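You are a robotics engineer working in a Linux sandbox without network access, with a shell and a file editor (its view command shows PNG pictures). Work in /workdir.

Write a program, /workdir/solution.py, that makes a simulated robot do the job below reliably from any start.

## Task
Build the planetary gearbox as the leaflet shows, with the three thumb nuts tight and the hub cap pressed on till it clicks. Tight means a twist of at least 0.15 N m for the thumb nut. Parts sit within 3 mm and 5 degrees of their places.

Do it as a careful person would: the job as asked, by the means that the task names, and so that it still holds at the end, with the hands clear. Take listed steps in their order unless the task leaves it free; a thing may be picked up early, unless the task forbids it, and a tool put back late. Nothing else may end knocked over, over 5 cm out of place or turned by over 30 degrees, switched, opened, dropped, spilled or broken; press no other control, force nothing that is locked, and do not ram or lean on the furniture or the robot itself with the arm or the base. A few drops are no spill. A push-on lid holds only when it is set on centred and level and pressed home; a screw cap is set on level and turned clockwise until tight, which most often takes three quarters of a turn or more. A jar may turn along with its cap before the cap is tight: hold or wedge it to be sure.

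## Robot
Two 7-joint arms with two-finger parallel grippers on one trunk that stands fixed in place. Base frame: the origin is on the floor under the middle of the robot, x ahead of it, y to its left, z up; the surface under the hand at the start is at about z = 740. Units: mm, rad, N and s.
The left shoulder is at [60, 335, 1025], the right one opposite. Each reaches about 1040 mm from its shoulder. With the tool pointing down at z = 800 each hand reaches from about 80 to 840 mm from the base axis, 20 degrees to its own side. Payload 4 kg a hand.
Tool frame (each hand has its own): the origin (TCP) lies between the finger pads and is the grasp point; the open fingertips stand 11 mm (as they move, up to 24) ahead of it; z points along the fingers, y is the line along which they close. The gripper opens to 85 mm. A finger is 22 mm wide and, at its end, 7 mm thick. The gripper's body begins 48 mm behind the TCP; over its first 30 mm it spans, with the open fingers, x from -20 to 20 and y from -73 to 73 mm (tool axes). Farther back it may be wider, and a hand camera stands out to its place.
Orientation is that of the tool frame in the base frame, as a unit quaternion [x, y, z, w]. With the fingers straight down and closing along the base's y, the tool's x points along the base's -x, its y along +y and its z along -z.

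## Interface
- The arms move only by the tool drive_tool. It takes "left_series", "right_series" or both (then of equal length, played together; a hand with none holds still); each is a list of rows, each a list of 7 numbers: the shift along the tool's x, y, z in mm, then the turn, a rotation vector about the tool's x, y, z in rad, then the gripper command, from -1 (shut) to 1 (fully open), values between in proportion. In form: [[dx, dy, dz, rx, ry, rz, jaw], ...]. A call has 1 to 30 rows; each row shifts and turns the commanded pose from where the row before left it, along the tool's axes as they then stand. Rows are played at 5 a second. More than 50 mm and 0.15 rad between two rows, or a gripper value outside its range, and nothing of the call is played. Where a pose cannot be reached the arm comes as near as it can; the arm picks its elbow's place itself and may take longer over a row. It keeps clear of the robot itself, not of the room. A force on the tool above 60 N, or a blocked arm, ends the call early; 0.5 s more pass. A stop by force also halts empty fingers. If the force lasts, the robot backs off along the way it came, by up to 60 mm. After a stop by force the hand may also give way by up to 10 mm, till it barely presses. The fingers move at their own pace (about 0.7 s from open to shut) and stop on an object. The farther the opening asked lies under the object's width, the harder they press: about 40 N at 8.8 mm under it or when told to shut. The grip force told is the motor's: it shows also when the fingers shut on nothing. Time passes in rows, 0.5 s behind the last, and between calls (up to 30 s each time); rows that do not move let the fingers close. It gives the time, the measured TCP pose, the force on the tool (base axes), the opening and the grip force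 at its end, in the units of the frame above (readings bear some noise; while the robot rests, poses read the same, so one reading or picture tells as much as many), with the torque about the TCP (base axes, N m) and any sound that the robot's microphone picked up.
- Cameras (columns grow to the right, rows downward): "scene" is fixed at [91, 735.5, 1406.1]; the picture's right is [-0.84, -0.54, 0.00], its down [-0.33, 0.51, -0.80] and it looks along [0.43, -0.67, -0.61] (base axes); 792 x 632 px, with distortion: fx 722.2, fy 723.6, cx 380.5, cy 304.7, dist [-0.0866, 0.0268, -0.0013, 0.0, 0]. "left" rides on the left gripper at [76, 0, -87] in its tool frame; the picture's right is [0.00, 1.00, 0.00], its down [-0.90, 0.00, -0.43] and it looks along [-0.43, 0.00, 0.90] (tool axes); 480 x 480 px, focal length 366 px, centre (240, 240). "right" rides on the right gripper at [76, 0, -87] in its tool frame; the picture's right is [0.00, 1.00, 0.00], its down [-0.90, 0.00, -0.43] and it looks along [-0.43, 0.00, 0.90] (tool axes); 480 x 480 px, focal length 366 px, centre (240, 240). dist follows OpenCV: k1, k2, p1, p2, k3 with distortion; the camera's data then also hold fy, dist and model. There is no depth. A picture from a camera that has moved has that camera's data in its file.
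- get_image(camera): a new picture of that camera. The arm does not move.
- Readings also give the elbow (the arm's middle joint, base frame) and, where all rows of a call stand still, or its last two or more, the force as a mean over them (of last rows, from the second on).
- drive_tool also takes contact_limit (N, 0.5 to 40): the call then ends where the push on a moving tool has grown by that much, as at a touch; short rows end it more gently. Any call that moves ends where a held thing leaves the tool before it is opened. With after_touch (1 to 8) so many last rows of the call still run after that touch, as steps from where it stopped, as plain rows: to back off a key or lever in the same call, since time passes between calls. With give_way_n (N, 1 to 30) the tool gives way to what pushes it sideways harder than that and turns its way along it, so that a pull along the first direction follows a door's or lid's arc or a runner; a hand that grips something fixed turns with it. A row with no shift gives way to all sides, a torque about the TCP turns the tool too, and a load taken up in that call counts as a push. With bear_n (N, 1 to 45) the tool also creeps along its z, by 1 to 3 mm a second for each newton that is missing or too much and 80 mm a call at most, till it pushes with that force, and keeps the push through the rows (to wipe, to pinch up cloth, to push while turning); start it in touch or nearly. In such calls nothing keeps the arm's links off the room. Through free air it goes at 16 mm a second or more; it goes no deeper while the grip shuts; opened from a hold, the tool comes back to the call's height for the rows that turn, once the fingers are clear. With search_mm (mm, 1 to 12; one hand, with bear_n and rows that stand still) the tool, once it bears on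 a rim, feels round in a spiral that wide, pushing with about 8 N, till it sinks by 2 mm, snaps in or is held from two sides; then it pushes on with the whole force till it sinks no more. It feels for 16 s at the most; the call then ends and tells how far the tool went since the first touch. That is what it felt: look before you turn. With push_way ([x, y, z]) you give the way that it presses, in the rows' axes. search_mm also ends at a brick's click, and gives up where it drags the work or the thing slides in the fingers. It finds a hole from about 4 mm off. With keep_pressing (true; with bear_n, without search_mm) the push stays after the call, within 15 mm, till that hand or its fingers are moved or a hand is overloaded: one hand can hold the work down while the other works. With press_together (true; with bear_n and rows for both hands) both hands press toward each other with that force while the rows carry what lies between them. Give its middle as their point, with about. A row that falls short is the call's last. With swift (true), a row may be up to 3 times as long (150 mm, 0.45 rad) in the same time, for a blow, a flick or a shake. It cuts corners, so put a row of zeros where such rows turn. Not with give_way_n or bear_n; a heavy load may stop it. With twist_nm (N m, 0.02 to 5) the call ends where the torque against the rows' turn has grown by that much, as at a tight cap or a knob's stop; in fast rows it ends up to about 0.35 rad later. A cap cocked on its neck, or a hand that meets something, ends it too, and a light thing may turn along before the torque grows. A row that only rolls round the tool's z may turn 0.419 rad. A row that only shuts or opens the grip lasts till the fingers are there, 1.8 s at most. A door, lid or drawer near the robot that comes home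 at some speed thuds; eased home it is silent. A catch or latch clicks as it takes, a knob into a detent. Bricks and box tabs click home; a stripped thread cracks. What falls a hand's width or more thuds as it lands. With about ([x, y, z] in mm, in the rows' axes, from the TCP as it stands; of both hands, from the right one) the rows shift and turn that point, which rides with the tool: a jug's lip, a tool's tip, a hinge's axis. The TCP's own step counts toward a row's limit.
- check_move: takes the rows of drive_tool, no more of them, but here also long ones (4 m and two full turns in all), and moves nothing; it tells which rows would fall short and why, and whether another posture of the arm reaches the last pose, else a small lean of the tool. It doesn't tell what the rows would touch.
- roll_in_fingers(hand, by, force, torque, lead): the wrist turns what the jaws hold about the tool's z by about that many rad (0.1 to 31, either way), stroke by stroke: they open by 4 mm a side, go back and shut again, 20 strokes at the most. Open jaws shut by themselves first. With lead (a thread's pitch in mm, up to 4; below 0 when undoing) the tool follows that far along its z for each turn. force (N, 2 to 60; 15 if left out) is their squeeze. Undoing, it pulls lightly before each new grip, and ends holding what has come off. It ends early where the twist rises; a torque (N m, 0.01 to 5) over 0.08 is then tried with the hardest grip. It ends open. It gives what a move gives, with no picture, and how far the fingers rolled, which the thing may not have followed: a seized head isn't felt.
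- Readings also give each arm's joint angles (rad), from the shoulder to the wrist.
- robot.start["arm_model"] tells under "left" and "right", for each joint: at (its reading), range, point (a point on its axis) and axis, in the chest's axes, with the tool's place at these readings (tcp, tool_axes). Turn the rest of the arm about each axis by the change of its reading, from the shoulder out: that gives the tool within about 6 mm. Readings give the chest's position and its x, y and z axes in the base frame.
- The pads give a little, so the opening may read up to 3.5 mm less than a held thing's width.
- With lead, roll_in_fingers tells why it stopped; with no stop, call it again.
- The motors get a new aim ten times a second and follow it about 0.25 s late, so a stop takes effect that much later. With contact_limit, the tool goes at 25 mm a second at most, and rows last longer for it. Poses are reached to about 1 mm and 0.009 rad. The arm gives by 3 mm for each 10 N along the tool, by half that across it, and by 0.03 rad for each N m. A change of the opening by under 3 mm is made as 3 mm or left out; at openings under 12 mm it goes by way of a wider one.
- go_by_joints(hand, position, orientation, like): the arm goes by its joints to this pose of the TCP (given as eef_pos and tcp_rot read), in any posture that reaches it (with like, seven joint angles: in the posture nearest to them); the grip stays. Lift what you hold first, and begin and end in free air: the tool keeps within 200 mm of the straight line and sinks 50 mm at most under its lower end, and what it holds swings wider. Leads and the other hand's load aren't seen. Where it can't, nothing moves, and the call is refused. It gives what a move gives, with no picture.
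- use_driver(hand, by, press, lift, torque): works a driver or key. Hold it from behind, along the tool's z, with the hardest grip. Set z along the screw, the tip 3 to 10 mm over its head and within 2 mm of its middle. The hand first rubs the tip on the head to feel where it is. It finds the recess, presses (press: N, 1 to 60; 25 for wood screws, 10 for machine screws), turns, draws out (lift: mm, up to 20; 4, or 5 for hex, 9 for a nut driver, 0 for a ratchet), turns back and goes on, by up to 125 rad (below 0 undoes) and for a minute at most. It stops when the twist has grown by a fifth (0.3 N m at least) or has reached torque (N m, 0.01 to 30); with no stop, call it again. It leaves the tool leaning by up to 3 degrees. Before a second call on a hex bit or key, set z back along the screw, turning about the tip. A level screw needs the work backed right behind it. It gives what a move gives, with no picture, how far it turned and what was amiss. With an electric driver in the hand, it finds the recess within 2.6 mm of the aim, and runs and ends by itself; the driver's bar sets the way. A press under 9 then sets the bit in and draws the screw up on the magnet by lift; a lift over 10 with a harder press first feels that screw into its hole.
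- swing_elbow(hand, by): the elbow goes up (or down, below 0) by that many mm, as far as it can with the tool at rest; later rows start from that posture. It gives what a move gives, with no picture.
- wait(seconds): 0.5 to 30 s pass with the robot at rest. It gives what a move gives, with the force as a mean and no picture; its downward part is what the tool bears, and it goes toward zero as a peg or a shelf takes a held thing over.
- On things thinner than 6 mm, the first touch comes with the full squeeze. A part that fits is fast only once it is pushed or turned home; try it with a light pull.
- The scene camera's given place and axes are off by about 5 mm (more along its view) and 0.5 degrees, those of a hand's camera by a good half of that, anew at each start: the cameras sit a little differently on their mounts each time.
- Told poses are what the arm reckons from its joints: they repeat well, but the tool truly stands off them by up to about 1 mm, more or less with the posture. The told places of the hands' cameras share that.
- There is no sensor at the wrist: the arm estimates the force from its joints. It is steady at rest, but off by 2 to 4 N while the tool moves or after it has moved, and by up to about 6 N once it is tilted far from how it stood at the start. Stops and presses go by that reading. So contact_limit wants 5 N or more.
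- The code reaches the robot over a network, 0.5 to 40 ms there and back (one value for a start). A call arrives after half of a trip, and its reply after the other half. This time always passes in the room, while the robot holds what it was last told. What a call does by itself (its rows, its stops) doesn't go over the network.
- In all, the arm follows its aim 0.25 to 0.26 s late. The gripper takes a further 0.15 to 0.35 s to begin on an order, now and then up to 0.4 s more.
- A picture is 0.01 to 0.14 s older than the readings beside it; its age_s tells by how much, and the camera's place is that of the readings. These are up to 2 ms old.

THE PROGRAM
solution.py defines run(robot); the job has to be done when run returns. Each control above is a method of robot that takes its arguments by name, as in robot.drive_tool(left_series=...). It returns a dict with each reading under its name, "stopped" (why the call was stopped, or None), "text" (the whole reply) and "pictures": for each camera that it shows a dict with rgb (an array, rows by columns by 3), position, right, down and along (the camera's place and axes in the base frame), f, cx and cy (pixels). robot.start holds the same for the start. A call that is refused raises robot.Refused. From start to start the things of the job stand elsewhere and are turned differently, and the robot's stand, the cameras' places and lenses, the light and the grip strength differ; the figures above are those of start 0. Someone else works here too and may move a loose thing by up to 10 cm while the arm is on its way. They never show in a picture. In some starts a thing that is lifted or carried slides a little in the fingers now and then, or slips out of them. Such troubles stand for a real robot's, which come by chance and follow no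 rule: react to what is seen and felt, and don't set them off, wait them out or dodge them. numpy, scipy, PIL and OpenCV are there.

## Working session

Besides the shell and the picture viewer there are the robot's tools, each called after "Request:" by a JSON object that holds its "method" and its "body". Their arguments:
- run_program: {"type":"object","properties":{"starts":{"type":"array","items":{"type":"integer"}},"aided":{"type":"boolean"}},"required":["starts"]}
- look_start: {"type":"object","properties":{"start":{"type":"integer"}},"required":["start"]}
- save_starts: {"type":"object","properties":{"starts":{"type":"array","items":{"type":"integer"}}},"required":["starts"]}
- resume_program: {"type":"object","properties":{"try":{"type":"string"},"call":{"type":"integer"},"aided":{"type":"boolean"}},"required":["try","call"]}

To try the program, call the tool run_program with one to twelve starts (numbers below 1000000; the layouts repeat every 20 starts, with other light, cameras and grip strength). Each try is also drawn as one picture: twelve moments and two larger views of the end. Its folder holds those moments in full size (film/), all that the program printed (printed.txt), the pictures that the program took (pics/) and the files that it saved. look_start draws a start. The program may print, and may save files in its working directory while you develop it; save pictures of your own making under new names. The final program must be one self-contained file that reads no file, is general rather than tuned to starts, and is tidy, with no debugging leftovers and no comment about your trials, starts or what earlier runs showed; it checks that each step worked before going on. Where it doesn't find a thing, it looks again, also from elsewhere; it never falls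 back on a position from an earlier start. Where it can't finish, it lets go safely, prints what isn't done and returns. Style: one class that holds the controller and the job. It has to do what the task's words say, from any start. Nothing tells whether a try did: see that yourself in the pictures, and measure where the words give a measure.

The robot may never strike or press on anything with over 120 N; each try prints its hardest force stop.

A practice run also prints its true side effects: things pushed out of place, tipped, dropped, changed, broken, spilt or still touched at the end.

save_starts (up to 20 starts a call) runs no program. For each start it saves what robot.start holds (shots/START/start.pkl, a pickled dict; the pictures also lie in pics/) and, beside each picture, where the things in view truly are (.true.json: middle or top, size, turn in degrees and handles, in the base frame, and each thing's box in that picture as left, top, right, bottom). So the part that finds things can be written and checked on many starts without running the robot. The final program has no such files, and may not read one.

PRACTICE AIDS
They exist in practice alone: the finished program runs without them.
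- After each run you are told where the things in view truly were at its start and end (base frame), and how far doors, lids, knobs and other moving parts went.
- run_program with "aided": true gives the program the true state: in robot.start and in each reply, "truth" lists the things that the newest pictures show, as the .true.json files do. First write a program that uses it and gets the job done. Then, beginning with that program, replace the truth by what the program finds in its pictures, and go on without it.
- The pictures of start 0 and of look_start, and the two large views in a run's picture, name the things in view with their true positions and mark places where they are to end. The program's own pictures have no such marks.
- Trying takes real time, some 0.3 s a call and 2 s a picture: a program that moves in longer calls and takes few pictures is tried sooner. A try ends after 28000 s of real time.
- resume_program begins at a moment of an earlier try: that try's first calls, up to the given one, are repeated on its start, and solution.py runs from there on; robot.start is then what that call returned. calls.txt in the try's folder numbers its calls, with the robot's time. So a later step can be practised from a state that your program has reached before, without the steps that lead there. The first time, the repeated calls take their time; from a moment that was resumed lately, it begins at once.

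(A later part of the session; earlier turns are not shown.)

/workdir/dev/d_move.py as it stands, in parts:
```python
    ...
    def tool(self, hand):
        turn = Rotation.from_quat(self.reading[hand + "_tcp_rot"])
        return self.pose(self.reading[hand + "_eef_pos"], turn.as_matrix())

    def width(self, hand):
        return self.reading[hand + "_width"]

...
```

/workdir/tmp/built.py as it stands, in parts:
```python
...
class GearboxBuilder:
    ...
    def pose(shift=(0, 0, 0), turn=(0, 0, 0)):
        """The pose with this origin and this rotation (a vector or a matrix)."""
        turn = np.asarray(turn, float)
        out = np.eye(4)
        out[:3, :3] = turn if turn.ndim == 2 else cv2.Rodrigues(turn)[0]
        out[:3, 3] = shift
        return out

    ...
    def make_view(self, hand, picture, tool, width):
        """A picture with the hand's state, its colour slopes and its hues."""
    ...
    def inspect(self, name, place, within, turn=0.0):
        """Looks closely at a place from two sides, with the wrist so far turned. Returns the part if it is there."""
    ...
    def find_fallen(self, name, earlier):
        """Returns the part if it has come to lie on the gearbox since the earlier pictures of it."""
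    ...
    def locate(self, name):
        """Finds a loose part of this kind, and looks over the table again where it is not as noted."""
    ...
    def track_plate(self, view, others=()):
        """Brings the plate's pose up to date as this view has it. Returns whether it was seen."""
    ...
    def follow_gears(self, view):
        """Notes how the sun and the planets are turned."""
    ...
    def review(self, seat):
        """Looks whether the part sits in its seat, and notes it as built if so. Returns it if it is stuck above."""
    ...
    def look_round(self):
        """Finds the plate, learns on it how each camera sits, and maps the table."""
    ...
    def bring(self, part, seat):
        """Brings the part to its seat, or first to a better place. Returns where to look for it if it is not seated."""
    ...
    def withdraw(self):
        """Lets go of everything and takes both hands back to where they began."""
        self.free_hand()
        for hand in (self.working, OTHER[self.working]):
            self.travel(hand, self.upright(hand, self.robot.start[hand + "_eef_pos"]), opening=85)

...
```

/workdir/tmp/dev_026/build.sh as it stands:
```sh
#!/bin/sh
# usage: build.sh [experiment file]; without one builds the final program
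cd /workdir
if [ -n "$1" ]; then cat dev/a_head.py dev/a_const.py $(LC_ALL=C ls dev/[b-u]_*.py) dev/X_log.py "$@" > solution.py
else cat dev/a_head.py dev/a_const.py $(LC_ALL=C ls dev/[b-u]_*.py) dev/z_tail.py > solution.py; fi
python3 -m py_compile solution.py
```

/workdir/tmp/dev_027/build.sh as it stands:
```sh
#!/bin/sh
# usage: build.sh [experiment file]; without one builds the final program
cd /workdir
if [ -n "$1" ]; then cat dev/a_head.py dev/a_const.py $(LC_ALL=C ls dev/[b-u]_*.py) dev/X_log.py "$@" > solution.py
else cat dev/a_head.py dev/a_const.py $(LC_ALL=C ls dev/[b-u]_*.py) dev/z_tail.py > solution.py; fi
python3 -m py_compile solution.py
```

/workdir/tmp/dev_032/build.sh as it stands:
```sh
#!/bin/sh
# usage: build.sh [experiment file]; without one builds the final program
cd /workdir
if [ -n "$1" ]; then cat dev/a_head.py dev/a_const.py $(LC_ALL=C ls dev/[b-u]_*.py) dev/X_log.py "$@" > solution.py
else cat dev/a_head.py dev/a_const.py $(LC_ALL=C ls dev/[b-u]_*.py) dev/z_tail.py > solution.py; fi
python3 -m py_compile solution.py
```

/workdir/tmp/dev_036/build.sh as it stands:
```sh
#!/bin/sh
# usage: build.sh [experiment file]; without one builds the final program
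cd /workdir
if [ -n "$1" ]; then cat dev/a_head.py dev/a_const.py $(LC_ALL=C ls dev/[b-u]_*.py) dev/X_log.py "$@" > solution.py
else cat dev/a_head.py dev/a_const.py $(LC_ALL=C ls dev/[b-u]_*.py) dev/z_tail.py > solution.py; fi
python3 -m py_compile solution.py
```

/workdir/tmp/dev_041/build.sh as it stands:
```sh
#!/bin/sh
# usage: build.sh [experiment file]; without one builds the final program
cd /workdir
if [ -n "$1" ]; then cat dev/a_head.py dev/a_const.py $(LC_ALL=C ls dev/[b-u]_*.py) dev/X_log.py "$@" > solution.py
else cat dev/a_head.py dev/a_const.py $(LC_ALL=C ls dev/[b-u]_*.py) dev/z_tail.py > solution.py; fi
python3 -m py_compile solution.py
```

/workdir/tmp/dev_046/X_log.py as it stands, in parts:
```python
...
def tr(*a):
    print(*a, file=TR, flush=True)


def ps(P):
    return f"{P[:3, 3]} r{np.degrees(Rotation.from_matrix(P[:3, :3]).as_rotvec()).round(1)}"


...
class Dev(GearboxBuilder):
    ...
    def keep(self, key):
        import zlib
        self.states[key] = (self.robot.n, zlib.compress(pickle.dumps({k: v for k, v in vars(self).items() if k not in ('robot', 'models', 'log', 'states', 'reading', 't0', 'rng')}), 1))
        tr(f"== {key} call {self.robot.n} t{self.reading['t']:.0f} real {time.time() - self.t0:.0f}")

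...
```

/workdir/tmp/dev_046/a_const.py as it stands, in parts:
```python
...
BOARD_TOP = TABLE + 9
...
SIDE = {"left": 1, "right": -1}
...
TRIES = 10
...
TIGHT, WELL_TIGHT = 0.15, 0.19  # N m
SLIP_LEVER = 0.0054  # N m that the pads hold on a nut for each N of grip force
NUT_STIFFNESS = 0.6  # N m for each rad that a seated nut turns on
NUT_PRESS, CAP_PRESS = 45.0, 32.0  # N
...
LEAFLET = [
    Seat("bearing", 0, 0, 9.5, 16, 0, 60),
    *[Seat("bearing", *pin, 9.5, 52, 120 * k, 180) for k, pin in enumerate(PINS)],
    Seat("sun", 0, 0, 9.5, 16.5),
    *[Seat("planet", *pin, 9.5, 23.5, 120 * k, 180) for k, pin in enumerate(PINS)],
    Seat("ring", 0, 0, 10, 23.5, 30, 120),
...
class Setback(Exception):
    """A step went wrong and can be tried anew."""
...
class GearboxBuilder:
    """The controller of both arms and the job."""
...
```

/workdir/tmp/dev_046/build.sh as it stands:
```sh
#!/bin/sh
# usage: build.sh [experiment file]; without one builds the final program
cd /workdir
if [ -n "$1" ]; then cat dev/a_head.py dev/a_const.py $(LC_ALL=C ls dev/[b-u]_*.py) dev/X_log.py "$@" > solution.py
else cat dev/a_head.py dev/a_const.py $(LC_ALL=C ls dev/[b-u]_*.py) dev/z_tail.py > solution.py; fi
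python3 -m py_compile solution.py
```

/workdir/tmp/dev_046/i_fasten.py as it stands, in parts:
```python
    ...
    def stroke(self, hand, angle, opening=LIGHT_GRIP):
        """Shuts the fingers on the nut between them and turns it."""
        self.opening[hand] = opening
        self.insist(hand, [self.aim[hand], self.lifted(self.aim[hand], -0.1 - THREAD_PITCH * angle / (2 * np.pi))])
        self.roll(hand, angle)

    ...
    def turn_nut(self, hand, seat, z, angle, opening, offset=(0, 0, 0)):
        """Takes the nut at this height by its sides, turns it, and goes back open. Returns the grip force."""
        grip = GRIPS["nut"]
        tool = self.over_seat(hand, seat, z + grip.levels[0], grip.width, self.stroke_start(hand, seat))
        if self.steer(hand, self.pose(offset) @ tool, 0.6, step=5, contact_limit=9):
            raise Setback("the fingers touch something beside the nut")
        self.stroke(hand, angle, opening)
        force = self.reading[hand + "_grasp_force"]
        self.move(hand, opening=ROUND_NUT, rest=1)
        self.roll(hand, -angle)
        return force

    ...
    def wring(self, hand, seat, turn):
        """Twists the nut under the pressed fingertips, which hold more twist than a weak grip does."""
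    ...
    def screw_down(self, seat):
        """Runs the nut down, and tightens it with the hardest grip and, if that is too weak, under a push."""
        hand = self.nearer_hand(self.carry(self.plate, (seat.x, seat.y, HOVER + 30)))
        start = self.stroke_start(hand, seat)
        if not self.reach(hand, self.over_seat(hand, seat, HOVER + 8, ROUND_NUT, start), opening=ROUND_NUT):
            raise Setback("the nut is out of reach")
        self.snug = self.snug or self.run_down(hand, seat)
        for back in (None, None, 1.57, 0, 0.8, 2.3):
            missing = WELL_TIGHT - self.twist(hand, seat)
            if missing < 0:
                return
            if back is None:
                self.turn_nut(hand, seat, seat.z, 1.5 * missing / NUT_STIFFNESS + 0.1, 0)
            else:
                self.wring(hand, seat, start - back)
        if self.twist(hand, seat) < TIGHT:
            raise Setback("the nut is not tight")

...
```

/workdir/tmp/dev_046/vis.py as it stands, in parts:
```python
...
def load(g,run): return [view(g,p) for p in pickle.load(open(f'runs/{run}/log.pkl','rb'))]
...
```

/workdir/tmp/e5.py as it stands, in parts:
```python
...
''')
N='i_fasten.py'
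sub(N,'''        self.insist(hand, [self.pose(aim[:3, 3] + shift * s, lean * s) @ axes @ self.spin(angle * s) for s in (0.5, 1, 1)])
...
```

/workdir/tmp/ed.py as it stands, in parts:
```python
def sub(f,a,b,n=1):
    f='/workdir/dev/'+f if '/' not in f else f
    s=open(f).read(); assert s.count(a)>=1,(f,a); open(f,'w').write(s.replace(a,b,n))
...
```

```bash
cd /workdir && cat > tmp/e49.py <<'E'
from ed import *
sub('a_const.py','''SLIP_LEVER = 0.0054  # N m that the pads hold on a nut for each N of grip force
''','''# N m that the pads hold on a nut for each N of grip force: as a rule, and at least
SLIP_LEVER, LEAST_LEVER = 0.0054, 0.0046
''')
sub('i_fasten.py','''        self.stroke(hand, angle, opening)
        force = self.reading[hand + "_grasp_force"]
''','''        self.stroke(hand, angle, opening)
        if self.width(hand) < grip.width - 6:
            raise Setback("the fingers miss the nut")
        force = self.reading[hand + "_grasp_force"]
''')
sub('i_fasten.py','''        for back in (None, None, 1.57, 0, 0.8, 2.3):
            missing = WELL_TIGHT - self.twist(hand, seat)
            if missing < 0:
                return
            if back is None:
                self.turn_nut(hand, seat, seat.z, 1.5 * missing / NUT_STIFFNESS + 0.1, 0)
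            else:
                self.wring(hand, seat, start - back)
        if self.twist(hand, seat) < TIGHT:
''','''        borne = 0.0  # a nut that does not follow the hardest grip till it is well tight bears that grip's twist
        for back in (None, None, 1.57, 0, 0.8, 2.3):
            twist = self.twist(hand, seat)
            if max(twist, borne) > WELL_TIGHT:
                return
            if back is None:
                angle = 1.5 * (WELL_TIGHT - twist) / NUT_STIFFNESS + 0.1
                borne = LEAST_LEVER * self.turn_nut(hand, seat, seat.z, angle, 0)
            else:
                self.wring(hand, seat, start - back)
        if max(self.twist(hand, seat), borne) < TIGHT:
''')
E
python3 tmp/e49.py
cat > dev/E13.py <<'E'


def old_view(g, name, plate):
    import json
    f = f'/workdir/runs/046_start137/pics/{name}'
    p = json.load(open(f + '.json')); p['rgb'] = cv2.imread(f + '.png')[:, :, ::-1].copy()
    cam = g.pose(p['position'], Rotation.from_matrix(np.array([p['right'], p['down'], p['along']]).T).as_matrix())
    v = GearboxBuilder.make_view(g, 'left', p, cam @ np.linalg.inv(g.nominal_mount), 85)
    g.plate = plate; tr('old', g.track_plate(v), ps(g.plate)); v.plate = g.plate
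    return v


def experiment(g):
    g.reading = g.robot.wait(seconds=0.5)
    g.aim = {h: g.tool(h) for h in SIDE}
    g.robot.start.update(left_eef_pos=[422, 183, 1076], right_eef_pos=[415, -197, 1072])
    g.built = [(s.name, g.pose((s.x, s.y, s.z))) for s in LEAFLET[:8]]
    g.look_round()
    earlier = [old_view(g, n, g.pose((480, -103, 740), (0, 0, np.radians(-9)))) for n in ('331_left', '333_left')]
    for _ in range(2): g.follow_gears(earlier[1])
    seat, place = LEAFLET[8], np.array([535, -86, BOARD_TOP])
    g.keep('ready')
    for _ in range(TRIES):
        part = g.review(seat)
        if len(g.built) > 8: break
        part = g.find_fallen('ring', earlier) or part or g.inspect('ring', place, 70) or g.locate('ring')
        place = g.bring(part, seat)
    tr('built', len(g.built)); g.withdraw()
E
sh dev/build.sh dev/T.py dev/E13.py
```

```text
(no output)
```

Request:
{"method": "resume_program", "body": {"try": "046_start137", "call": 315}}

```text
start 137: the program ran to its end; ended at 596 s after 111 calls; force stops 0; side effects: none; picture: runs/048_start137/film.png
truly, at the start (base frame, mm): gearbox plate middle [480.0, -104.0, 766.0], turned -9.0 degrees; ball bearing middle [355.0, 240.0, 758.0], turned -90.0 degrees; ball bearing middle [355.0, 180.0, 758.0], turned -90.0 degrees; ball bearing middle [355.0, 120.0, 758.0], turned -90.0 degrees; ball bearing middle [355.0, 60.0, 758.0], turned -90.0 degrees; planet gear middle [582.0, 276.0, 756.0], turned 121.0 degrees; gear spacer middle [423.0, 295.0, 749.0], turned 96.0 degrees; planet gear middle [508.0, 43.0, 756.0], turned 95.0 degrees; gear spacer middle [353.0, 19.0, 758.0], turned 137.0 degrees; planet gear middle [430.0, 34.0, 756.0], turned -27.0 degrees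; gear spacer middle [608.0, 3.0, 747.0], turned 13.0 degrees; sun gear middle [574.0, 163.0, 761.0], turned 29.0 degrees; ring gear middle [510.0, -295.0, 756.0], turned -108.0 degrees; spider plate middle [548.0, -457.0, 758.0], turned -70.0 degrees; hand wheel middle [297.0, -525.0, 763.0], turned 62.0 degrees; thumb nut middle [363.0, -268.0, 756.0], turned -52.0 degrees
truly, at the end (base frame, mm): gearbox plate middle [458.0, -83.0, 766.0], turned -19.0 degrees; ball bearing middle [470.0, -49.0, 753.0], turned -120.0 degrees; ball bearing middle [482.0, -110.0, 753.0], turned -53.0 degrees; ball bearing middle [423.0, -90.0, 753.0], turned -171.0 degrees; planet gear middle [482.0, -110.0, 757.0], turned 163.0 degrees; gear spacer middle [423.0, 295.0, 749.0], turned 96.0 degrees; planet gear middle [470.0, -50.0, 757.0], turned 76.0 degrees; gear spacer middle [352.0, 19.0, 758.0], turned 137.0 degrees; planet gear middle [423.0, -90.0, 757.0], turned -104.0 degrees; gear spacer middle [608.0, 3.0, 747.0], turned 13.0 degrees; sun gear middle [459.0, -83.0, 762.0], turned 21.0 degrees; ring gear middle [458.0, -84.0, 757.0], turned -53.0 degrees; spider plate middle [548.0, -457.0, 758.0], turned -70.0 degrees; hand wheel middle [297.0, -525.0, 763.0], turned 62.0 degrees; thumb nut middle [363.0, -268.0, 756.0], turned -52.0 degrees; thumb nut middle [350.0, -340.0, 756.0], turned -90.0 degrees
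```

```bash
cd /workdir; cut -c1-200 runs/048_start137/trace.txt | tail -32
```

```text
  find_plate v2 [459.19 -81.69 740.  ] r[  0.   0. -19.]
  survey left v18 15
  survey right v18 33
  plate v18 [-1.29 -1.15 -0.32] [-0.02  0.01 -0.06] True
old True [ 478.71 -104.15  739.68] r[-0.   0.  -9.1]
old True [ 478.8  -103.71  739.61] r[-0.  0. -9.]
== ready call 48 t487 real 98
  plate v19 [0. 0. 0.] [-0.  0.  0.] False
  find_plate v22 [458.03 -83.16 740.  ] r[  0.    0.  -18.9]
  review v23 ABSENT [ 0.3  -0.39 -0.27] tilt 1.0 s0.13 [10, 5, 3, 6]
  fallen v25 [ 34.08 -48.01  18.49] tilt 16 s0.59 23s
  plan right SHIFT cost 9.5/1.0 open 27 turn [4. 4. 2.] in tool [10.46 57.8  26.05] to [ 610. -160.  740.] r[ 0.  0. 30.] turn [-12.  -1.  10.] 19s
  pick v27 True w 14.3 grip 43.1
  plate v28 [1.2  0.17 0.04] [-0.02 -0.02 -0.06] True
  review v28 ABSENT [-0.39  0.55 -0.46] tilt 1.6 s0.17 [11, 6, 2, 6]
  fallen v29 None 8s
  inspect v31 [ 610. -160.  747.] [ 611.64 -169.68  740.27] tilt 0 s0.63
  plan right seats cost 0.3/0.1 open 27 turn [ -0.  -0. -39.] in tool [ -0.  -57.8  27.2] 
  pick v32 True w 14.3 grip 42.8
  held v33 shift [-0.04  0.09  0.13] turn [ 0.1 -0.3  0.2] s0.48 
  lower gap 0.5 [-0.32 -0.48] [-0.2  -0.25] turn [-0.  0.  8.]
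  held v34 shift [-0.04 -0.03  0.09] turn [ 0. -0. -0.] s0.48 
  review v35 SEATED [-0.27 -0.19  0.32] tilt 0.4 s0.59 [10, 5, 5, 2]
built 9
== end call 111 t596 real 284
```

View /workdir/runs/046_start139/film.png

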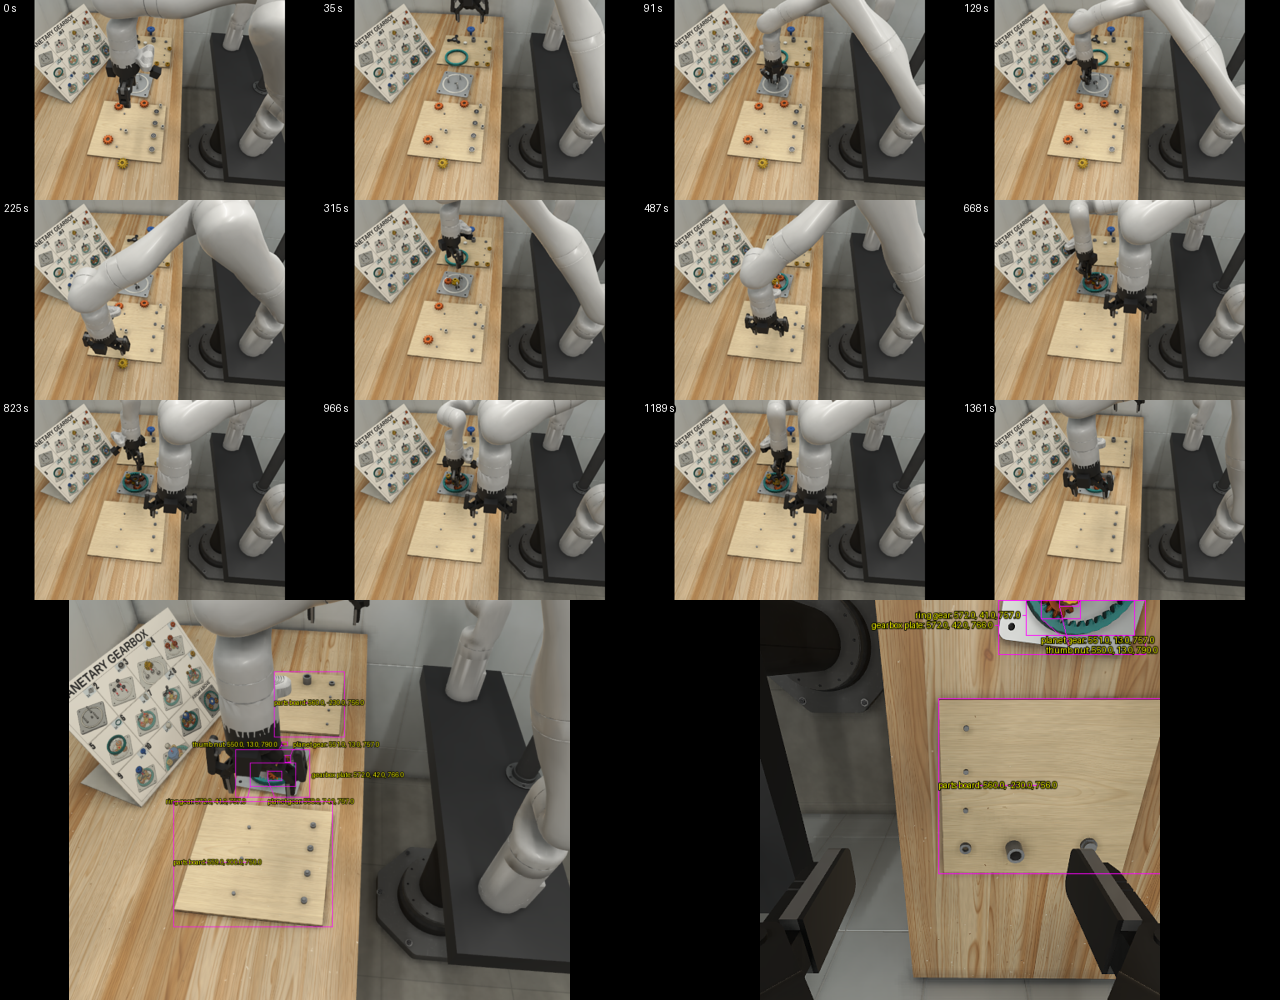

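```bash
cd /workdir && sh dev/build.sh && cp solution.py tmp/final_049.py && diff tmp/final_045.py solution.py | grep -c '^[<>]' && awk 'length>120' solution.py | wc -l; python3 tmp/mos.py tmp/a.png 3 1 $(for s in 134 139 145; do ls runs/046_start$s/pics/*.png | sort -t/ -k4 -n | tail -1; done)
```

```text
52
0
```

View /workdir/tmp/a.png

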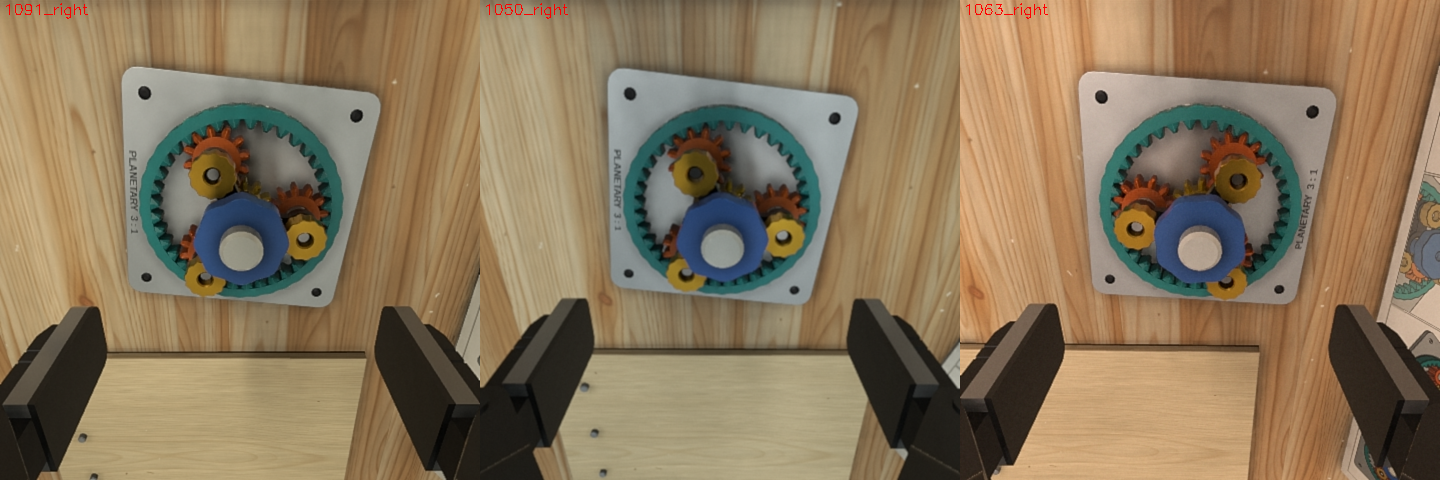

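Request:
{"method": "run_program", "body": {"starts": [161,162,163,164,168,169,170,171,173,176,177,178]}}

```text
start 161: the program ran to its end; ended at 1430 s after 1005 calls; force stops 0; side effects: none; picture: runs/049_start161/film.png
truly, at the start (base frame, mm): gearbox plate middle [607.0, 94.0, 766.0], turned -86.0 degrees; ball bearing middle [455.0, 440.0, 758.0], turned -90.0 degrees; ball bearing middle [455.0, 380.0, 758.0], turned -90.0 degrees; ball bearing middle [455.0, 320.0, 758.0], turned -90.0 degrees; ball bearing middle [455.0, 260.0, 758.0], turned -90.0 degrees; planet gear middle [509.0, 420.0, 756.0], turned 163.0 degrees; gear spacer middle [550.0, 482.0, 758.0], turned 54.0 degrees; planet gear middle [571.0, 298.0, 756.0], turned 117.0 degrees; gear spacer middle [600.0, 237.0, 758.0], turned 12.0 degrees; planet gear middle [516.0, 226.0, 756.0], turned -170.0 degrees; gear spacer middle [621.0, 305.0, 758.0], turned 151.0 degrees; sun gear middle [667.0, 368.0, 761.0], turned 21.0 degrees; ring gear middle [605.0, -93.0, 756.0], turned -177.0 degrees; spider plate middle [648.0, -257.0, 758.0], turned -70.0 degrees; hand wheel middle [494.0, -335.0, 761.0], turned -163.0 degrees; thumb nut middle [501.0, -79.0, 756.0], turned 28.0 degrees
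truly, at the end (base frame, mm): gearbox plate middle [602.0, 93.0, 766.0], turned -90.0 degrees; planet gear middle [585.0, 62.0, 757.0], turned 94.0 degrees; planet gear middle [584.0, 124.0, 757.0], turned 66.0 degrees; gear spacer middle [638.0, 94.0, 766.0], turned 100.0 degrees; planet gear middle [638.0, 94.0, 757.0], turned -84.0 degrees; sun gear middle [603.0, 93.0, 762.0], turned 12.0 degrees; ring gear middle [602.0, 93.0, 757.0], turned -123.0 degrees; spider plate middle [598.0, 101.0, 779.0], turned 31.0 degrees; hand wheel middle [603.0, 93.0, 787.0], turned -102.0 degrees; thumb nut middle [584.0, 124.0, 790.0], turned 153.0 degrees; thumb nut middle [585.0, 62.0, 790.0], turned -19.0 degrees; thumb nut middle [638.0, 93.0, 790.0], turned -15.0 degrees; hub cap middle [603.0, 93.0, 814.0], turned 167.0 degrees; parts board middle [560.0, -180.0, 756.0], turned -90.0 degrees; parts board middle [560.0, 350.0, 750.0], turned -90.0 degrees; leaflet middle [879.0, 57.0, 873.0], turned -97.0 degrees
The gearbox is built.

start 162: the program ran to its end; ended at 1266 s after 955 calls; force stops 0; side effects: none; picture: runs/049_start162/film.png
truly, at the start (base frame, mm): gearbox plate middle [570.0, -104.0, 766.0], turned -93.0 degrees; ball bearing middle [405.0, 240.0, 758.0], turned -90.0 degrees; ball bearing middle [405.0, 180.0, 758.0], turned -90.0 degrees; ball bearing middle [405.0, 120.0, 758.0], turned -90.0 degrees; ball bearing middle [405.0, 60.0, 758.0], turned -90.0 degrees; planet gear middle [584.0, 231.0, 756.0], turned -68.0 degrees; gear spacer middle [624.0, 308.0, 749.0], turned -154.0 degrees; planet gear middle [475.0, 150.0, 756.0], turned -79.0 degrees; gear spacer middle [539.0, 109.0, 758.0], turned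 -115.0 degrees; planet gear middle [419.0, -52.0, 747.0], turned 137.0 degrees; gear spacer middle [572.0, 47.0, 758.0], turned -118.0 degrees; sun gear middle [532.0, 309.0, 752.0], turned 89.0 degrees; ring gear middle [529.0, -295.0, 756.0], turned 163.0 degrees; spider plate middle [598.0, -457.0, 758.0], turned -70.0 degrees; hand wheel middle [445.0, -543.0, 763.0], turned -170.0 degrees; thumb nut middle [371.0, -264.0, 756.0], turned -59.0 degrees
truly, at the end (base frame, mm): gearbox plate middle [568.0, -106.0, 766.0], turned -94.0 degrees; planet gear middle [547.0, -135.0, 757.0], turned -141.0 degrees; gear spacer middle [553.0, -73.0, 766.0], turned -128.0 degrees; planet gear middle [604.0, -109.0, 757.0], turned -172.0 degrees; planet gear middle [553.0, -73.0, 757.0], turned 162.0 degrees; gear spacer middle [548.0, -135.0, 766.0], turned -156.0 degrees; sun gear middle [568.0, -105.0, 762.0], turned 84.0 degrees; ring gear middle [567.0, -106.0, 757.0], turned 155.0 degrees; spider plate middle [577.0, -106.0, 779.0], turned -94.0 degrees; hand wheel middle [568.0, -105.0, 787.0], turned -160.0 degrees; thumb nut middle [547.0, -135.0, 790.0], turned -35.0 degrees; thumb nut middle [604.0, -108.0, 790.0], turned 100.0 degrees; thumb nut middle [552.0, -73.0, 790.0], turned -14.0 degrees; hub cap middle [568.0, -105.0, 814.0], turned 162.0 degrees; parts board middle [510.0, 150.0, 750.0], turned -90.0 degrees; parts board middle [510.0, -380.0, 756.0], turned -90.0 degrees
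The gearbox is built.

start 163: the program ran to its end; ended at 1550 s after 1054 calls; force stops 0; side effects: none; picture: runs/049_start163/film.png
truly, at the start (base frame, mm): gearbox plate middle [647.0, -23.0, 766.0], turned -83.0 degrees; ball bearing middle [436.0, 334.0, 758.0], turned -91.0 degrees; ball bearing middle [434.0, 274.0, 758.0], turned -91.0 degrees; ball bearing middle [433.0, 214.0, 758.0], turned -91.0 degrees; ball bearing middle [432.0, 154.0, 758.0], turned -91.0 degrees; planet gear middle [491.0, 336.0, 756.0], turned 75.0 degrees; gear spacer middle [687.0, 389.0, 747.0], turned 169.0 degrees; planet gear middle [529.0, 251.0, 756.0], turned 165.0 degrees; gear spacer middle [474.0, 237.0, 758.0], turned -6.0 degrees; planet gear middle [474.0, -7.0, 747.0], turned 18.0 degrees; gear spacer middle [608.0, 157.0, 758.0], turned -70.0 degrees; sun gear middle [611.0, 301.0, 761.0], turned 17.0 degrees; ring gear middle [575.0, -219.0, 756.0], turned -86.0 degrees; spider plate middle [663.0, -351.0, 758.0], turned -70.0 degrees; hand wheel middle [539.0, -359.0, 772.0], turned -90.0 degrees; thumb nut middle [439.0, -144.0, 756.0], turned 5.0 degrees
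truly, at the end (base frame, mm): gearbox plate middle [642.0, -23.0, 766.0], turned -85.0 degrees; ball bearing middle [627.0, -55.0, 753.0], turned -119.0 degrees; planet gear middle [627.0, -55.0, 757.0], turned 43.0 degrees; gear spacer middle [627.0, -55.0, 766.0], turned -152.0 degrees; planet gear middle [678.0, -19.0, 757.0], turned -167.0 degrees; gear spacer middle [678.0, -19.0, 766.0], turned 117.0 degrees; planet gear middle [621.0, 6.0, 757.0], turned 44.0 degrees; gear spacer middle [621.0, 7.0, 766.0], turned -68.0 degrees; sun gear middle [642.0, -22.0, 762.0], turned 13.0 degrees; ring gear middle [642.0, -23.0, 757.0], turned -147.0 degrees; spider plate middle [651.0, -22.0, 779.0], turned -85.0 degrees; hand wheel middle [642.0, -22.0, 787.0], turned 128.0 degrees; thumb nut middle [678.0, -19.0, 790.0], turned 73.0 degrees; thumb nut middle [627.0, -55.0, 790.0], turned 44.0 degrees; thumb nut middle [621.0, 7.0, 790.0], turned -11.0 degrees; hub cap middle [642.0, -22.0, 815.0], turned -32.0 degrees
the wheel is not in the fingers
The gearbox is built.

start 164: the program ran to its end; ended at 1388 s after 1002 calls; force stops 0; side effects: none; picture: runs/049_start164/film.png
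truly, at the start (base frame, mm): gearbox plate middle [448.0, -64.0, 766.0], turned -89.0 degrees; ball bearing middle [336.0, 307.0, 758.0], turned -95.0 degrees; ball bearing middle [330.0, 248.0, 758.0], turned -95.0 degrees; ball bearing middle [325.0, 188.0, 758.0], turned -95.0 degrees; ball bearing middle [320.0, 128.0, 758.0], turned -95.0 degrees; planet gear middle [475.0, 321.0, 756.0], turned -138.0 degrees; gear spacer middle [341.0, 339.0, 758.0], turned -179.0 degrees; planet gear middle [380.0, 193.0, 756.0], turned 155.0 degrees; gear spacer middle [283.0, 130.0, 758.0], turned -39.0 degrees; planet gear middle [423.0, 120.0, 756.0], turned 54.0 degrees; gear spacer middle [466.0, 189.0, 758.0], turned -116.0 degrees; sun gear middle [284.0, 290.0, 759.0], turned 171.0 degrees; ring gear middle [412.0, -242.0, 756.0], turned 26.0 degrees; spider plate middle [499.0, -407.0, 758.0], turned -70.0 degrees; hand wheel middle [302.0, -496.0, 763.0], turned 164.0 degrees; thumb nut middle [300.0, -230.0, 756.0], turned -90.0 degrees
truly, at the end (base frame, mm): gearbox plate middle [448.0, -65.0, 766.0], turned -91.0 degrees; planet gear middle [431.0, -34.0, 757.0], turned -105.0 degrees; gear spacer middle [430.0, -96.0, 766.0], turned 149.0 degrees; planet gear middle [484.0, -66.0, 757.0], turned 103.0 degrees; gear spacer middle [484.0, -66.0, 766.0], turned -68.0 degrees; planet gear middle [429.0, -96.0, 757.0], turned 74.0 degrees; gear spacer middle [431.0, -34.0, 766.0], turned -95.0 degrees; sun gear middle [448.0, -65.0, 762.0], turned 117.0 degrees; ring gear middle [448.0, -65.0, 757.0], turned -41.0 degrees; spider plate middle [457.0, -65.0, 779.0], turned -91.0 degrees; hand wheel middle [448.0, -64.0, 787.0], turned 172.0 degrees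; thumb nut middle [430.0, -96.0, 790.0], turned 36.0 degrees; thumb nut middle [431.0, -33.0, 790.0], turned 72.0 degrees; thumb nut middle [484.0, -66.0, 790.0], turned 64.0 degrees; hub cap middle [448.0, -64.0, 814.0], turned 104.0 degrees; parts board middle [410.0, -330.0, 756.0], turned -90.0 degrees
The gearbox is built.

start 168: the program ran to its end; ended at 1570 s after 1130 calls; force stops 0; side effects: none; picture: runs/049_start168/film.png
truly, at the start (base frame, mm): gearbox plate middle [531.0, 33.0, 766.0], turned -108.0 degrees; ball bearing middle [355.0, 390.0, 758.0], turned -90.0 degrees; ball bearing middle [355.0, 330.0, 758.0], turned -90.0 degrees; ball bearing middle [355.0, 270.0, 758.0], turned -90.0 degrees; ball bearing middle [355.0, 210.0, 758.0], turned -90.0 degrees; planet gear middle [415.0, 453.0, 752.0], turned 91.0 degrees; gear spacer middle [327.0, 453.0, 749.0], turned 152.0 degrees; planet gear middle [425.0, 300.0, 756.0], turned -79.0 degrees; gear spacer middle [292.0, 301.0, 747.0], turned -90.0 degrees; planet gear middle [377.0, 68.0, 747.0], turned 108.0 degrees; gear spacer middle [499.0, 259.0, 758.0], turned 139.0 degrees; sun gear middle [598.0, 438.0, 759.0], turned -38.0 degrees; ring gear middle [530.0, -154.0, 756.0], turned -6.0 degrees; spider plate middle [549.0, -307.0, 758.0], turned -70.0 degrees; hand wheel middle [425.0, -397.0, 763.0], turned 94.0 degrees; thumb nut middle [305.0, -184.0, 749.0], turned -107.0 degrees
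truly, at the end (base frame, mm): gearbox plate middle [531.0, 32.0, 766.0], turned -110.0 degrees; planet gear middle [525.0, 67.0, 757.0], turned 69.0 degrees; gear spacer middle [524.0, 67.0, 766.0], turned 163.0 degrees; planet gear middle [565.0, 20.0, 757.0], turned 7.0 degrees; gear spacer middle [503.0, 9.0, 766.0], turned -118.0 degrees; planet gear middle [503.0, 9.0, 757.0], turned 68.0 degrees; gear spacer middle [565.0, 20.0, 766.0], turned -150.0 degrees; sun gear middle [531.0, 32.0, 762.0], turned -64.0 degrees; ring gear middle [531.0, 32.0, 757.0], turned -86.0 degrees; spider plate middle [539.0, 29.0, 779.0], turned -110.0 degrees; hand wheel middle [531.0, 32.0, 787.0], turned 114.0 degrees; thumb nut middle [564.0, 20.0, 790.0], turned 37.0 degrees; thumb nut middle [524.0, 67.0, 790.0], turned -2.0 degrees; thumb nut middle [503.0, 9.0, 790.0], turned -4.0 degrees; hub cap middle [531.0, 32.0, 814.0], turned 49.0 degrees; parts board middle [460.0, 300.0, 750.0], turned -90.0 degrees
The gearbox is built.

start 169: the program ran to its end; ended at 1374 s after 1051 calls; force stops 0; side effects: none; picture: runs/049_start169/film.png
truly, at the start (base frame, mm): gearbox plate middle [574.0, 107.0, 766.0], turned 82.0 degrees; ball bearing middle [405.0, 440.0, 758.0], turned -90.0 degrees; ball bearing middle [405.0, 380.0, 758.0], turned -90.0 degrees; ball bearing middle [405.0, 320.0, 758.0], turned -90.0 degrees; ball bearing middle [405.0, 260.0, 758.0], turned -90.0 degrees; planet gear middle [459.0, 479.0, 756.0], turned 85.0 degrees; gear spacer middle [370.0, 384.0, 758.0], turned 147.0 degrees; planet gear middle [475.0, 350.0, 756.0], turned -79.0 degrees; gear spacer middle [550.0, 320.0, 758.0], turned -134.0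 degrees; planet gear middle [433.0, 49.0, 747.0], turned -94.0 degrees; gear spacer middle [369.0, 351.0, 758.0], turned -163.0 degrees; sun gear middle [625.0, 385.0, 761.0], turned 77.0 degrees; ring gear middle [510.0, -84.0, 756.0], turned 72.0 degrees; spider plate middle [598.0, -257.0, 758.0], turned -70.0 degrees; hand wheel middle [349.0, -347.0, 763.0], turned 84.0 degrees; thumb nut middle [366.0, -62.0, 756.0], turned -134.0 degrees
truly, at the end (base frame, mm): gearbox plate middle [574.0, 107.0, 766.0], turned 78.0 degrees; planet gear middle [598.0, 134.0, 757.0], turned 45.0 degrees; gear spacer middle [539.0, 114.0, 766.0], turned -165.0 degrees; planet gear middle [539.0, 114.0, 757.0], turned 17.0 degrees; planet gear middle [586.0, 73.0, 757.0], turned -73.0 degrees; gear spacer middle [599.0, 134.0, 766.0], turned 155.0 degrees; sun gear middle [574.0, 107.0, 762.0], turned 65.0 degrees; ring gear middle [574.0, 107.0, 757.0], turned 3.0 degrees; spider plate middle [577.0, 99.0, 779.0], turned -161.0 degrees; hand wheel middle [574.0, 108.0, 787.0], turned 126.0 degrees; thumb nut middle [598.0, 134.0, 790.0], turned -41.0 degrees; thumb nut middle [539.0, 115.0, 790.0], turned -16.0 degrees; thumb nut middle [586.0, 73.0, 790.0], turned -5.0 degrees; hub cap middle [574.0, 107.0, 815.0], turned -79.0 degrees; parts board middle [510.0, 350.0, 750.0], turned -90.0 degrees; parts board middle [510.0, -180.0, 756.0], turned -90.0 degrees
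The gearbox is built.

start 170: the program ran to its end; ended at 1329 s after 972 calls; force stops 0; side effects: none; picture: runs/049_start170/film.png
truly, at the start (base frame, mm): gearbox plate middle [644.0, 25.0, 766.0], turned -19.0 degrees; ball bearing middle [455.0, 390.0, 758.0], turned -90.0 degrees; ball bearing middle [455.0, 330.0, 758.0], turned -90.0 degrees; ball bearing middle [455.0, 270.0, 758.0], turned -90.0 degrees; ball bearing middle [455.0, 210.0, 758.0], turned -90.0 degrees; planet gear middle [655.0, 315.0, 756.0], turned -119.0 degrees; gear spacer middle [635.0, 384.0, 758.0], turned -20.0 degrees; planet gear middle [525.0, 300.0, 756.0], turned -79.0 degrees; gear spacer middle [663.0, 167.0, 758.0], turned -52.0 degrees; planet gear middle [528.0, 202.0, 756.0], turned -56.0 degrees; gear spacer middle [584.0, 262.0, 758.0], turned 12.0 degrees; sun gear middle [677.0, 377.0, 761.0], turned 92.0 degrees; ring gear middle [560.0, -175.0, 756.0], turned -86.0 degrees; spider plate middle [648.0, -307.0, 758.0], turned -70.0 degrees; hand wheel middle [436.0, -357.0, 772.0], turned 104.0 degrees; thumb nut middle [405.0, -187.0, 749.0], turned -157.0 degrees
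truly, at the end (base frame, mm): gearbox plate middle [640.0, 27.0, 766.0], turned -20.0 degrees; planet gear middle [605.0, 21.0, 757.0], turned -180.0 degrees; gear spacer middle [652.0, 60.0, 766.0], turned -42.0 degrees; planet gear middle [652.0, 60.0, 757.0], turned -90.0 degrees; gear spacer middle [663.0, -1.0, 766.0], turned -13.0 degrees; planet gear middle [663.0, 0.0, 757.0], turned 1.0 degrees; gear spacer middle [604.0, 21.0, 766.0], turned -71.0 degrees; sun gear middle [640.0, 27.0, 762.0], turned 35.0 degrees; ring gear middle [640.0, 27.0, 757.0], turned 2.0 degrees; spider plate middle [643.0, 36.0, 779.0], turned -20.0 degrees; hand wheel middle [640.0, 27.0, 787.0], turned 98.0 degrees; thumb nut middle [663.0, -1.0, 790.0], turned -29.0 degrees; thumb nut middle [604.0, 21.0, 790.0], turned 36.0 degrees; thumb nut middle [652.0, 61.0, 790.0], turned 75.0 degrees; hub cap middle [640.0, 27.0, 815.0], turned -111.0 degrees; parts board middle [560.0, 300.0, 750.0], turned -90.0 degrees
The gearbox is built.

start 171: the program ran to its end; ended at 1298 s after 971 calls; force stops 0; side effects: none; picture: runs/049_start171/film.png
truly, at the start (base frame, mm): gearbox plate middle [593.0, -49.0, 766.0], turned -18.0 degrees; ball bearing middle [455.0, 290.0, 758.0], turned -90.0 degrees; ball bearing middle [455.0, 230.0, 758.0], turned -90.0 degrees; ball bearing middle [455.0, 170.0, 758.0], turned -90.0 degrees; ball bearing middle [455.0, 110.0, 758.0], turned -90.0 degrees; planet gear middle [515.0, 331.0, 756.0], turned -4.0 degrees; gear spacer middle [661.0, 287.0, 758.0], turned 84.0 degrees; planet gear middle [508.0, 192.0, 756.0], turned -14.0 degrees; gear spacer middle [712.0, 79.0, 749.0], turned -124.0 degrees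; planet gear middle [525.0, 95.0, 756.0], turned 44.0 degrees; gear spacer middle [618.0, 162.0, 758.0], turned 163.0 degrees; sun gear middle [594.0, 345.0, 758.0], turned 147.0 degrees; ring gear middle [597.0, -271.0, 756.0], turned -92.0 degrees; spider plate middle [671.0, -412.0, 758.0], turned -76.0 degrees; hand wheel middle [500.0, -450.0, 772.0], turned 173.0 degrees; thumb nut middle [481.0, -190.0, 756.0], turned -41.0 degrees
truly, at the end (base frame, mm): gearbox plate middle [591.0, -52.0, 766.0], turned -19.0 degrees; planet gear middle [603.0, -18.0, 757.0], turned -23.0 degrees; gear spacer middle [615.0, -79.0, 766.0], turned 123.0 degrees; planet gear middle [556.0, -59.0, 757.0], turned -55.0 degrees; gear spacer middle [602.0, -18.0, 766.0], turned -143.0 degrees; planet gear middle [615.0, -79.0, 757.0], turned 96.0 degrees; gear spacer middle [555.0, -59.0, 766.0], turned 82.0 degrees; sun gear middle [591.0, -52.0, 762.0], turned 151.0 degrees; ring gear middle [591.0, -52.0, 757.0], turned -16.0 degrees; spider plate middle [597.0, -59.0, 779.0], turned -139.0 degrees; hand wheel middle [592.0, -52.0, 787.0], turned -151.0 degrees; thumb nut middle [614.0, -79.0, 790.0], turned -2.0 degrees; thumb nut middle [555.0, -59.0, 790.0], turned -13.0 degrees; thumb nut middle [603.0, -18.0, 790.0], turned -13.0 degrees; hub cap middle [592.0, -52.0, 815.0], turned 175.0 degrees; parts board middle [560.0, 200.0, 750.0], turned -90.0 degrees
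The gearbox is built.

start 173: the program ran to its end; ended at 1695 s after 1245 calls; force stops 0; side effects: none; picture: runs/049_start173/film.png
truly, at the start (base frame, mm): gearbox plate middle [435.0, 45.0, 766.0], turned -83.0 degrees; ball bearing middle [305.0, 390.0, 758.0], turned -90.0 degrees; ball bearing middle [305.0, 330.0, 758.0], turned -90.0 degrees; ball bearing middle [305.0, 270.0, 758.0], turned -90.0 degrees; ball bearing middle [305.0, 210.0, 758.0], turned -90.0 degrees; planet gear middle [332.0, 447.0, 753.0], turned -144.0 degrees; gear spacer middle [355.0, 338.0, 758.0], turned -14.0 degrees; planet gear middle [259.0, 290.0, 754.0], turned 179.0 degrees; gear spacer middle [478.0, 180.0, 758.0], turned -5.0 degrees; planet gear middle [375.0, 220.0, 756.0], turned -68.0 degrees; gear spacer middle [338.0, 275.0, 758.0], turned 177.0 degrees; sun gear middle [537.0, 421.0, 761.0], turned 0.0 degrees; ring gear middle [421.0, -148.0, 756.0], turned -85.0 degrees; spider plate middle [511.0, -279.0, 758.0], turned -69.0 degrees; hand wheel middle [392.0, -260.0, 772.0], turned 9.0 degrees; thumb nut middle [256.0, -129.0, 747.0], turned -136.0 degrees
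truly, at the end (base frame, mm): gearbox plate middle [431.0, 43.0, 766.0], turned -88.0 degrees; planet gear middle [467.0, 44.0, 757.0], turned 110.0 degrees; planet gear middle [414.0, 11.0, 757.0], turned 50.0 degrees; planet gear middle [411.0, 73.0, 757.0], turned -37.0 degrees; sun gear middle [431.0, 43.0, 762.0], turned -1.0 degrees; ring gear middle [430.0, 42.0, 757.0], turned -146.0 degrees; spider plate middle [439.0, 43.0, 779.0], turned -88.0 degrees; hand wheel middle [431.0, 43.0, 787.0], turned 57.0 degrees; thumb nut middle [413.0, 11.0, 790.0], turned -123.0 degrees; thumb nut middle [412.0, 74.0, 790.0], turned 31.0 degrees; thumb nut middle [467.0, 44.0, 790.0], turned -34.0 degrees; hub cap middle [431.0, 43.0, 814.0], turned 32.0 degrees; parts board middle [410.0, 300.0, 750.0], turned -90.0 degrees; leaflet middle [698.0, 99.0, 873.0], turned -89.0 degrees; parts board middle [422.0, -203.0, 756.0], turned -89.0 degrees
the bearing does not go home
The gearbox is built.

start 176: the program ran to its end; ended at 1361 s after 1019 calls; force stops 0; side effects: none; picture: runs/049_start176/film.png
truly, at the start (base frame, mm): gearbox plate middle [567.0, 86.0, 766.0], turned 66.0 degrees; ball bearing middle [405.0, 440.0, 758.0], turned -90.0 degrees; ball bearing middle [405.0, 380.0, 758.0], turned -90.0 degrees; ball bearing middle [405.0, 320.0, 758.0], turned -90.0 degrees; ball bearing middle [405.0, 260.0, 758.0], turned -90.0 degrees; planet gear middle [593.0, 448.0, 756.0], turned -108.0 degrees; gear spacer middle [392.0, 473.0, 758.0], turned -157.0 degrees; planet gear middle [475.0, 350.0, 756.0], turned -79.0 degrees; gear spacer middle [524.0, 340.0, 758.0], turned -134.0 degrees; planet gear middle [515.0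, 253.0, 756.0], turned 60.0 degrees; gear spacer middle [570.0, 299.0, 758.0], turned -96.0 degrees; sun gear middle [671.0, 410.0, 757.0], turned -179.0 degrees; ring gear middle [516.0, -111.0, 756.0], turned -92.0 degrees; spider plate middle [599.0, -257.0, 758.0], turned -70.0 degrees; hand wheel middle [352.0, -339.0, 763.0], turned 71.0 degrees; thumb nut middle [373.0, -122.0, 756.0], turned -104.0 degrees
truly, at the end (base frame, mm): gearbox plate middle [566.0, 86.0, 766.0], turned 65.0 degrees; planet gear middle [569.0, 50.0, 757.0], turned -59.0 degrees; gear spacer middle [533.0, 101.0, 766.0], turned -91.0 degrees; planet gear middle [534.0, 101.0, 757.0], turned -59.0 degrees; planet gear middle [595.0, 106.0, 757.0], turned 31.0 degrees; gear spacer middle [596.0, 106.0, 766.0], turned -123.0 degrees; sun gear middle [567.0, 86.0, 762.0], turned -156.0 degrees; ring gear middle [566.0, 86.0, 757.0], turned -172.0 degrees; spider plate middle [567.0, 77.0, 779.0], turned -175.0 degrees; hand wheel middle [567.0, 86.0, 787.0], turned 83.0 degrees; thumb nut middle [596.0, 106.0, 790.0], turned -62.0 degrees; thumb nut middle [569.0, 50.0, 790.0], turned 40.0 degrees; thumb nut middle [533.0, 101.0, 790.0], turned 45.0 degrees; hub cap middle [567.0, 86.0, 814.0], turned 150.0 degrees; parts board middle [510.0, -180.0, 756.0], turned -90.0 degrees; parts board middle [510.0, 350.0, 750.0], turned -90.0 degrees
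The gearbox is built.

start 177: the program ran to its end; ended at 1462 s after 1029 calls; force stops 0; side effects: none; picture: runs/049_start177/film.png
truly, at the start (base frame, mm): gearbox plate middle [480.0, -104.0, 766.0], turned -9.0 degrees; ball bearing middle [355.0, 240.0, 758.0], turned -90.0 degrees; ball bearing middle [355.0, 180.0, 758.0], turned -90.0 degrees; ball bearing middle [355.0, 120.0, 758.0], turned -90.0 degrees; ball bearing middle [355.0, 60.0, 758.0], turned -90.0 degrees; planet gear middle [582.0, 276.0, 756.0], turned 121.0 degrees; gear spacer middle [423.0, 295.0, 749.0], turned 96.0 degrees; planet gear middle [508.0, 43.0, 756.0], turned 95.0 degrees; gear spacer middle [353.0, 19.0, 758.0], turned 137.0 degrees; planet gear middle [430.0, 34.0, 756.0], turned -27.0 degrees; gear spacer middle [608.0, 3.0, 747.0], turned 13.0 degrees; sun gear middle [574.0, 163.0, 761.0], turned 29.0 degrees; ring gear middle [510.0, -295.0, 756.0], turned -108.0 degrees; spider plate middle [549.0, -457.0, 758.0], turned -70.0 degrees; hand wheel middle [298.0, -525.0, 763.0], turned 62.0 degrees; thumb nut middle [363.0, -268.0, 756.0], turned -52.0 degrees
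truly, at the end (base frame, mm): gearbox plate middle [478.0, -106.0, 766.0], turned -11.0 degrees; ball bearing middle [505.0, -130.0, 753.0], turned -51.0 degrees; ball bearing middle [444.0, -118.0, 753.0], turned -168.0 degrees; ball bearing middle [485.0, -71.0, 753.0], turned -104.0 degrees; planet gear middle [505.0, -130.0, 757.0], turned 176.0 degrees; gear spacer middle [485.0, -71.0, 766.0], turned 81.0 degrees; planet gear middle [444.0, -118.0, 757.0], turned 25.0 degrees; gear spacer middle [444.0, -118.0, 766.0], turned 68.0 degrees; planet gear middle [485.0, -72.0, 757.0], turned -33.0 degrees; gear spacer middle [505.0, -131.0, 766.0], turned -25.0 degrees; sun gear middle [478.0, -107.0, 762.0], turned 25.0 degrees; ring gear middle [478.0, -107.0, 757.0], turned -94.0 degrees; spider plate middle [484.0, -112.0, 779.0], turned -131.0 degrees; hand wheel middle [478.0, -107.0, 787.0], turned 80.0 degrees; thumb nut middle [505.0, -130.0, 790.0], turned 72.0 degrees; thumb nut middle [485.0, -71.0, 790.0], turned 18.0 degrees
The gearbox is built.

start 178: the program ran to its end; ended at 1504 s after 1103 calls; force stops 0; side effects: none; picture: runs/049_start178/film.png
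truly, at the start (base frame, mm): gearbox plate middle [532.0, -5.0, 766.0], turned -90.0 degrees; ball bearing middle [355.0, 340.0, 758.0], turned -90.0 degrees; ball bearing middle [355.0, 280.0, 758.0], turned -90.0 degrees; ball bearing middle [355.0, 220.0, 758.0], turned -90.0 degrees; ball bearing middle [355.0, 160.0, 758.0], turned -90.0 degrees; planet gear middle [575.0, 366.0, 756.0], turned -159.0 degrees; gear spacer middle [476.0, 299.0, 758.0], turned 19.0 degrees; planet gear middle [433.0, 239.0, 756.0], turned -35.0 degrees; gear spacer middle [492.0, 216.0, 758.0], turned 16.0 degrees; planet gear middle [465.0, 116.0, 756.0], turned 86.0 degrees; gear spacer middle [306.0, 163.0, 749.0], turned -46.0 degrees; sun gear middle [381.0, 408.0, 752.0], turned 160.0 degrees; ring gear middle [485.0, -182.0, 756.0], turned 12.0 degrees; spider plate middle [549.0, -357.0, 758.0], turned -70.0 degrees; hand wheel middle [288.0, -446.0, 763.0], turned 55.0 degrees; thumb nut middle [308.0, -242.0, 751.0], turned 138.0 degrees
truly, at the end (base frame, mm): gearbox plate middle [530.0, -8.0, 766.0], turned -93.0 degrees; planet gear middle [511.0, -39.0, 757.0], turned 78.0 degrees; planet gear middle [567.0, -10.0, 757.0], turned -42.0 degrees; planet gear middle [513.0, 24.0, 757.0], turned 19.0 degrees; gear spacer middle [511.0, -38.0, 766.0], turned -79.0 degrees; sun gear middle [530.0, -8.0, 762.0], turned -128.0 degrees; ring gear middle [530.0, -9.0, 757.0], turned -80.0 degrees; spider plate middle [539.0, -8.0, 779.0], turned -92.0 degrees; hand wheel middle [531.0, -8.0, 787.0], turned 170.0 degrees; thumb nut middle [511.0, -38.0, 790.0], turned 6.0 degrees; thumb nut middle [566.0, -10.0, 790.0], turned 64.0 degrees; thumb nut middle [514.0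, 24.0, 790.0], turned -78.0 degrees; hub cap middle [531.0, -8.0, 815.0], turned -53.0 degrees; parts board middle [461.0, 251.0, 750.0], turned -90.0 degrees; parts board middle [460.0, -280.0, 756.0], turned -90.0 degrees; leaflet middle [750.0, -110.0, 873.0], turned -90.0 degrees
the bearing is not in the fingers
the nut is not in the fingers
The gearbox is built.
```

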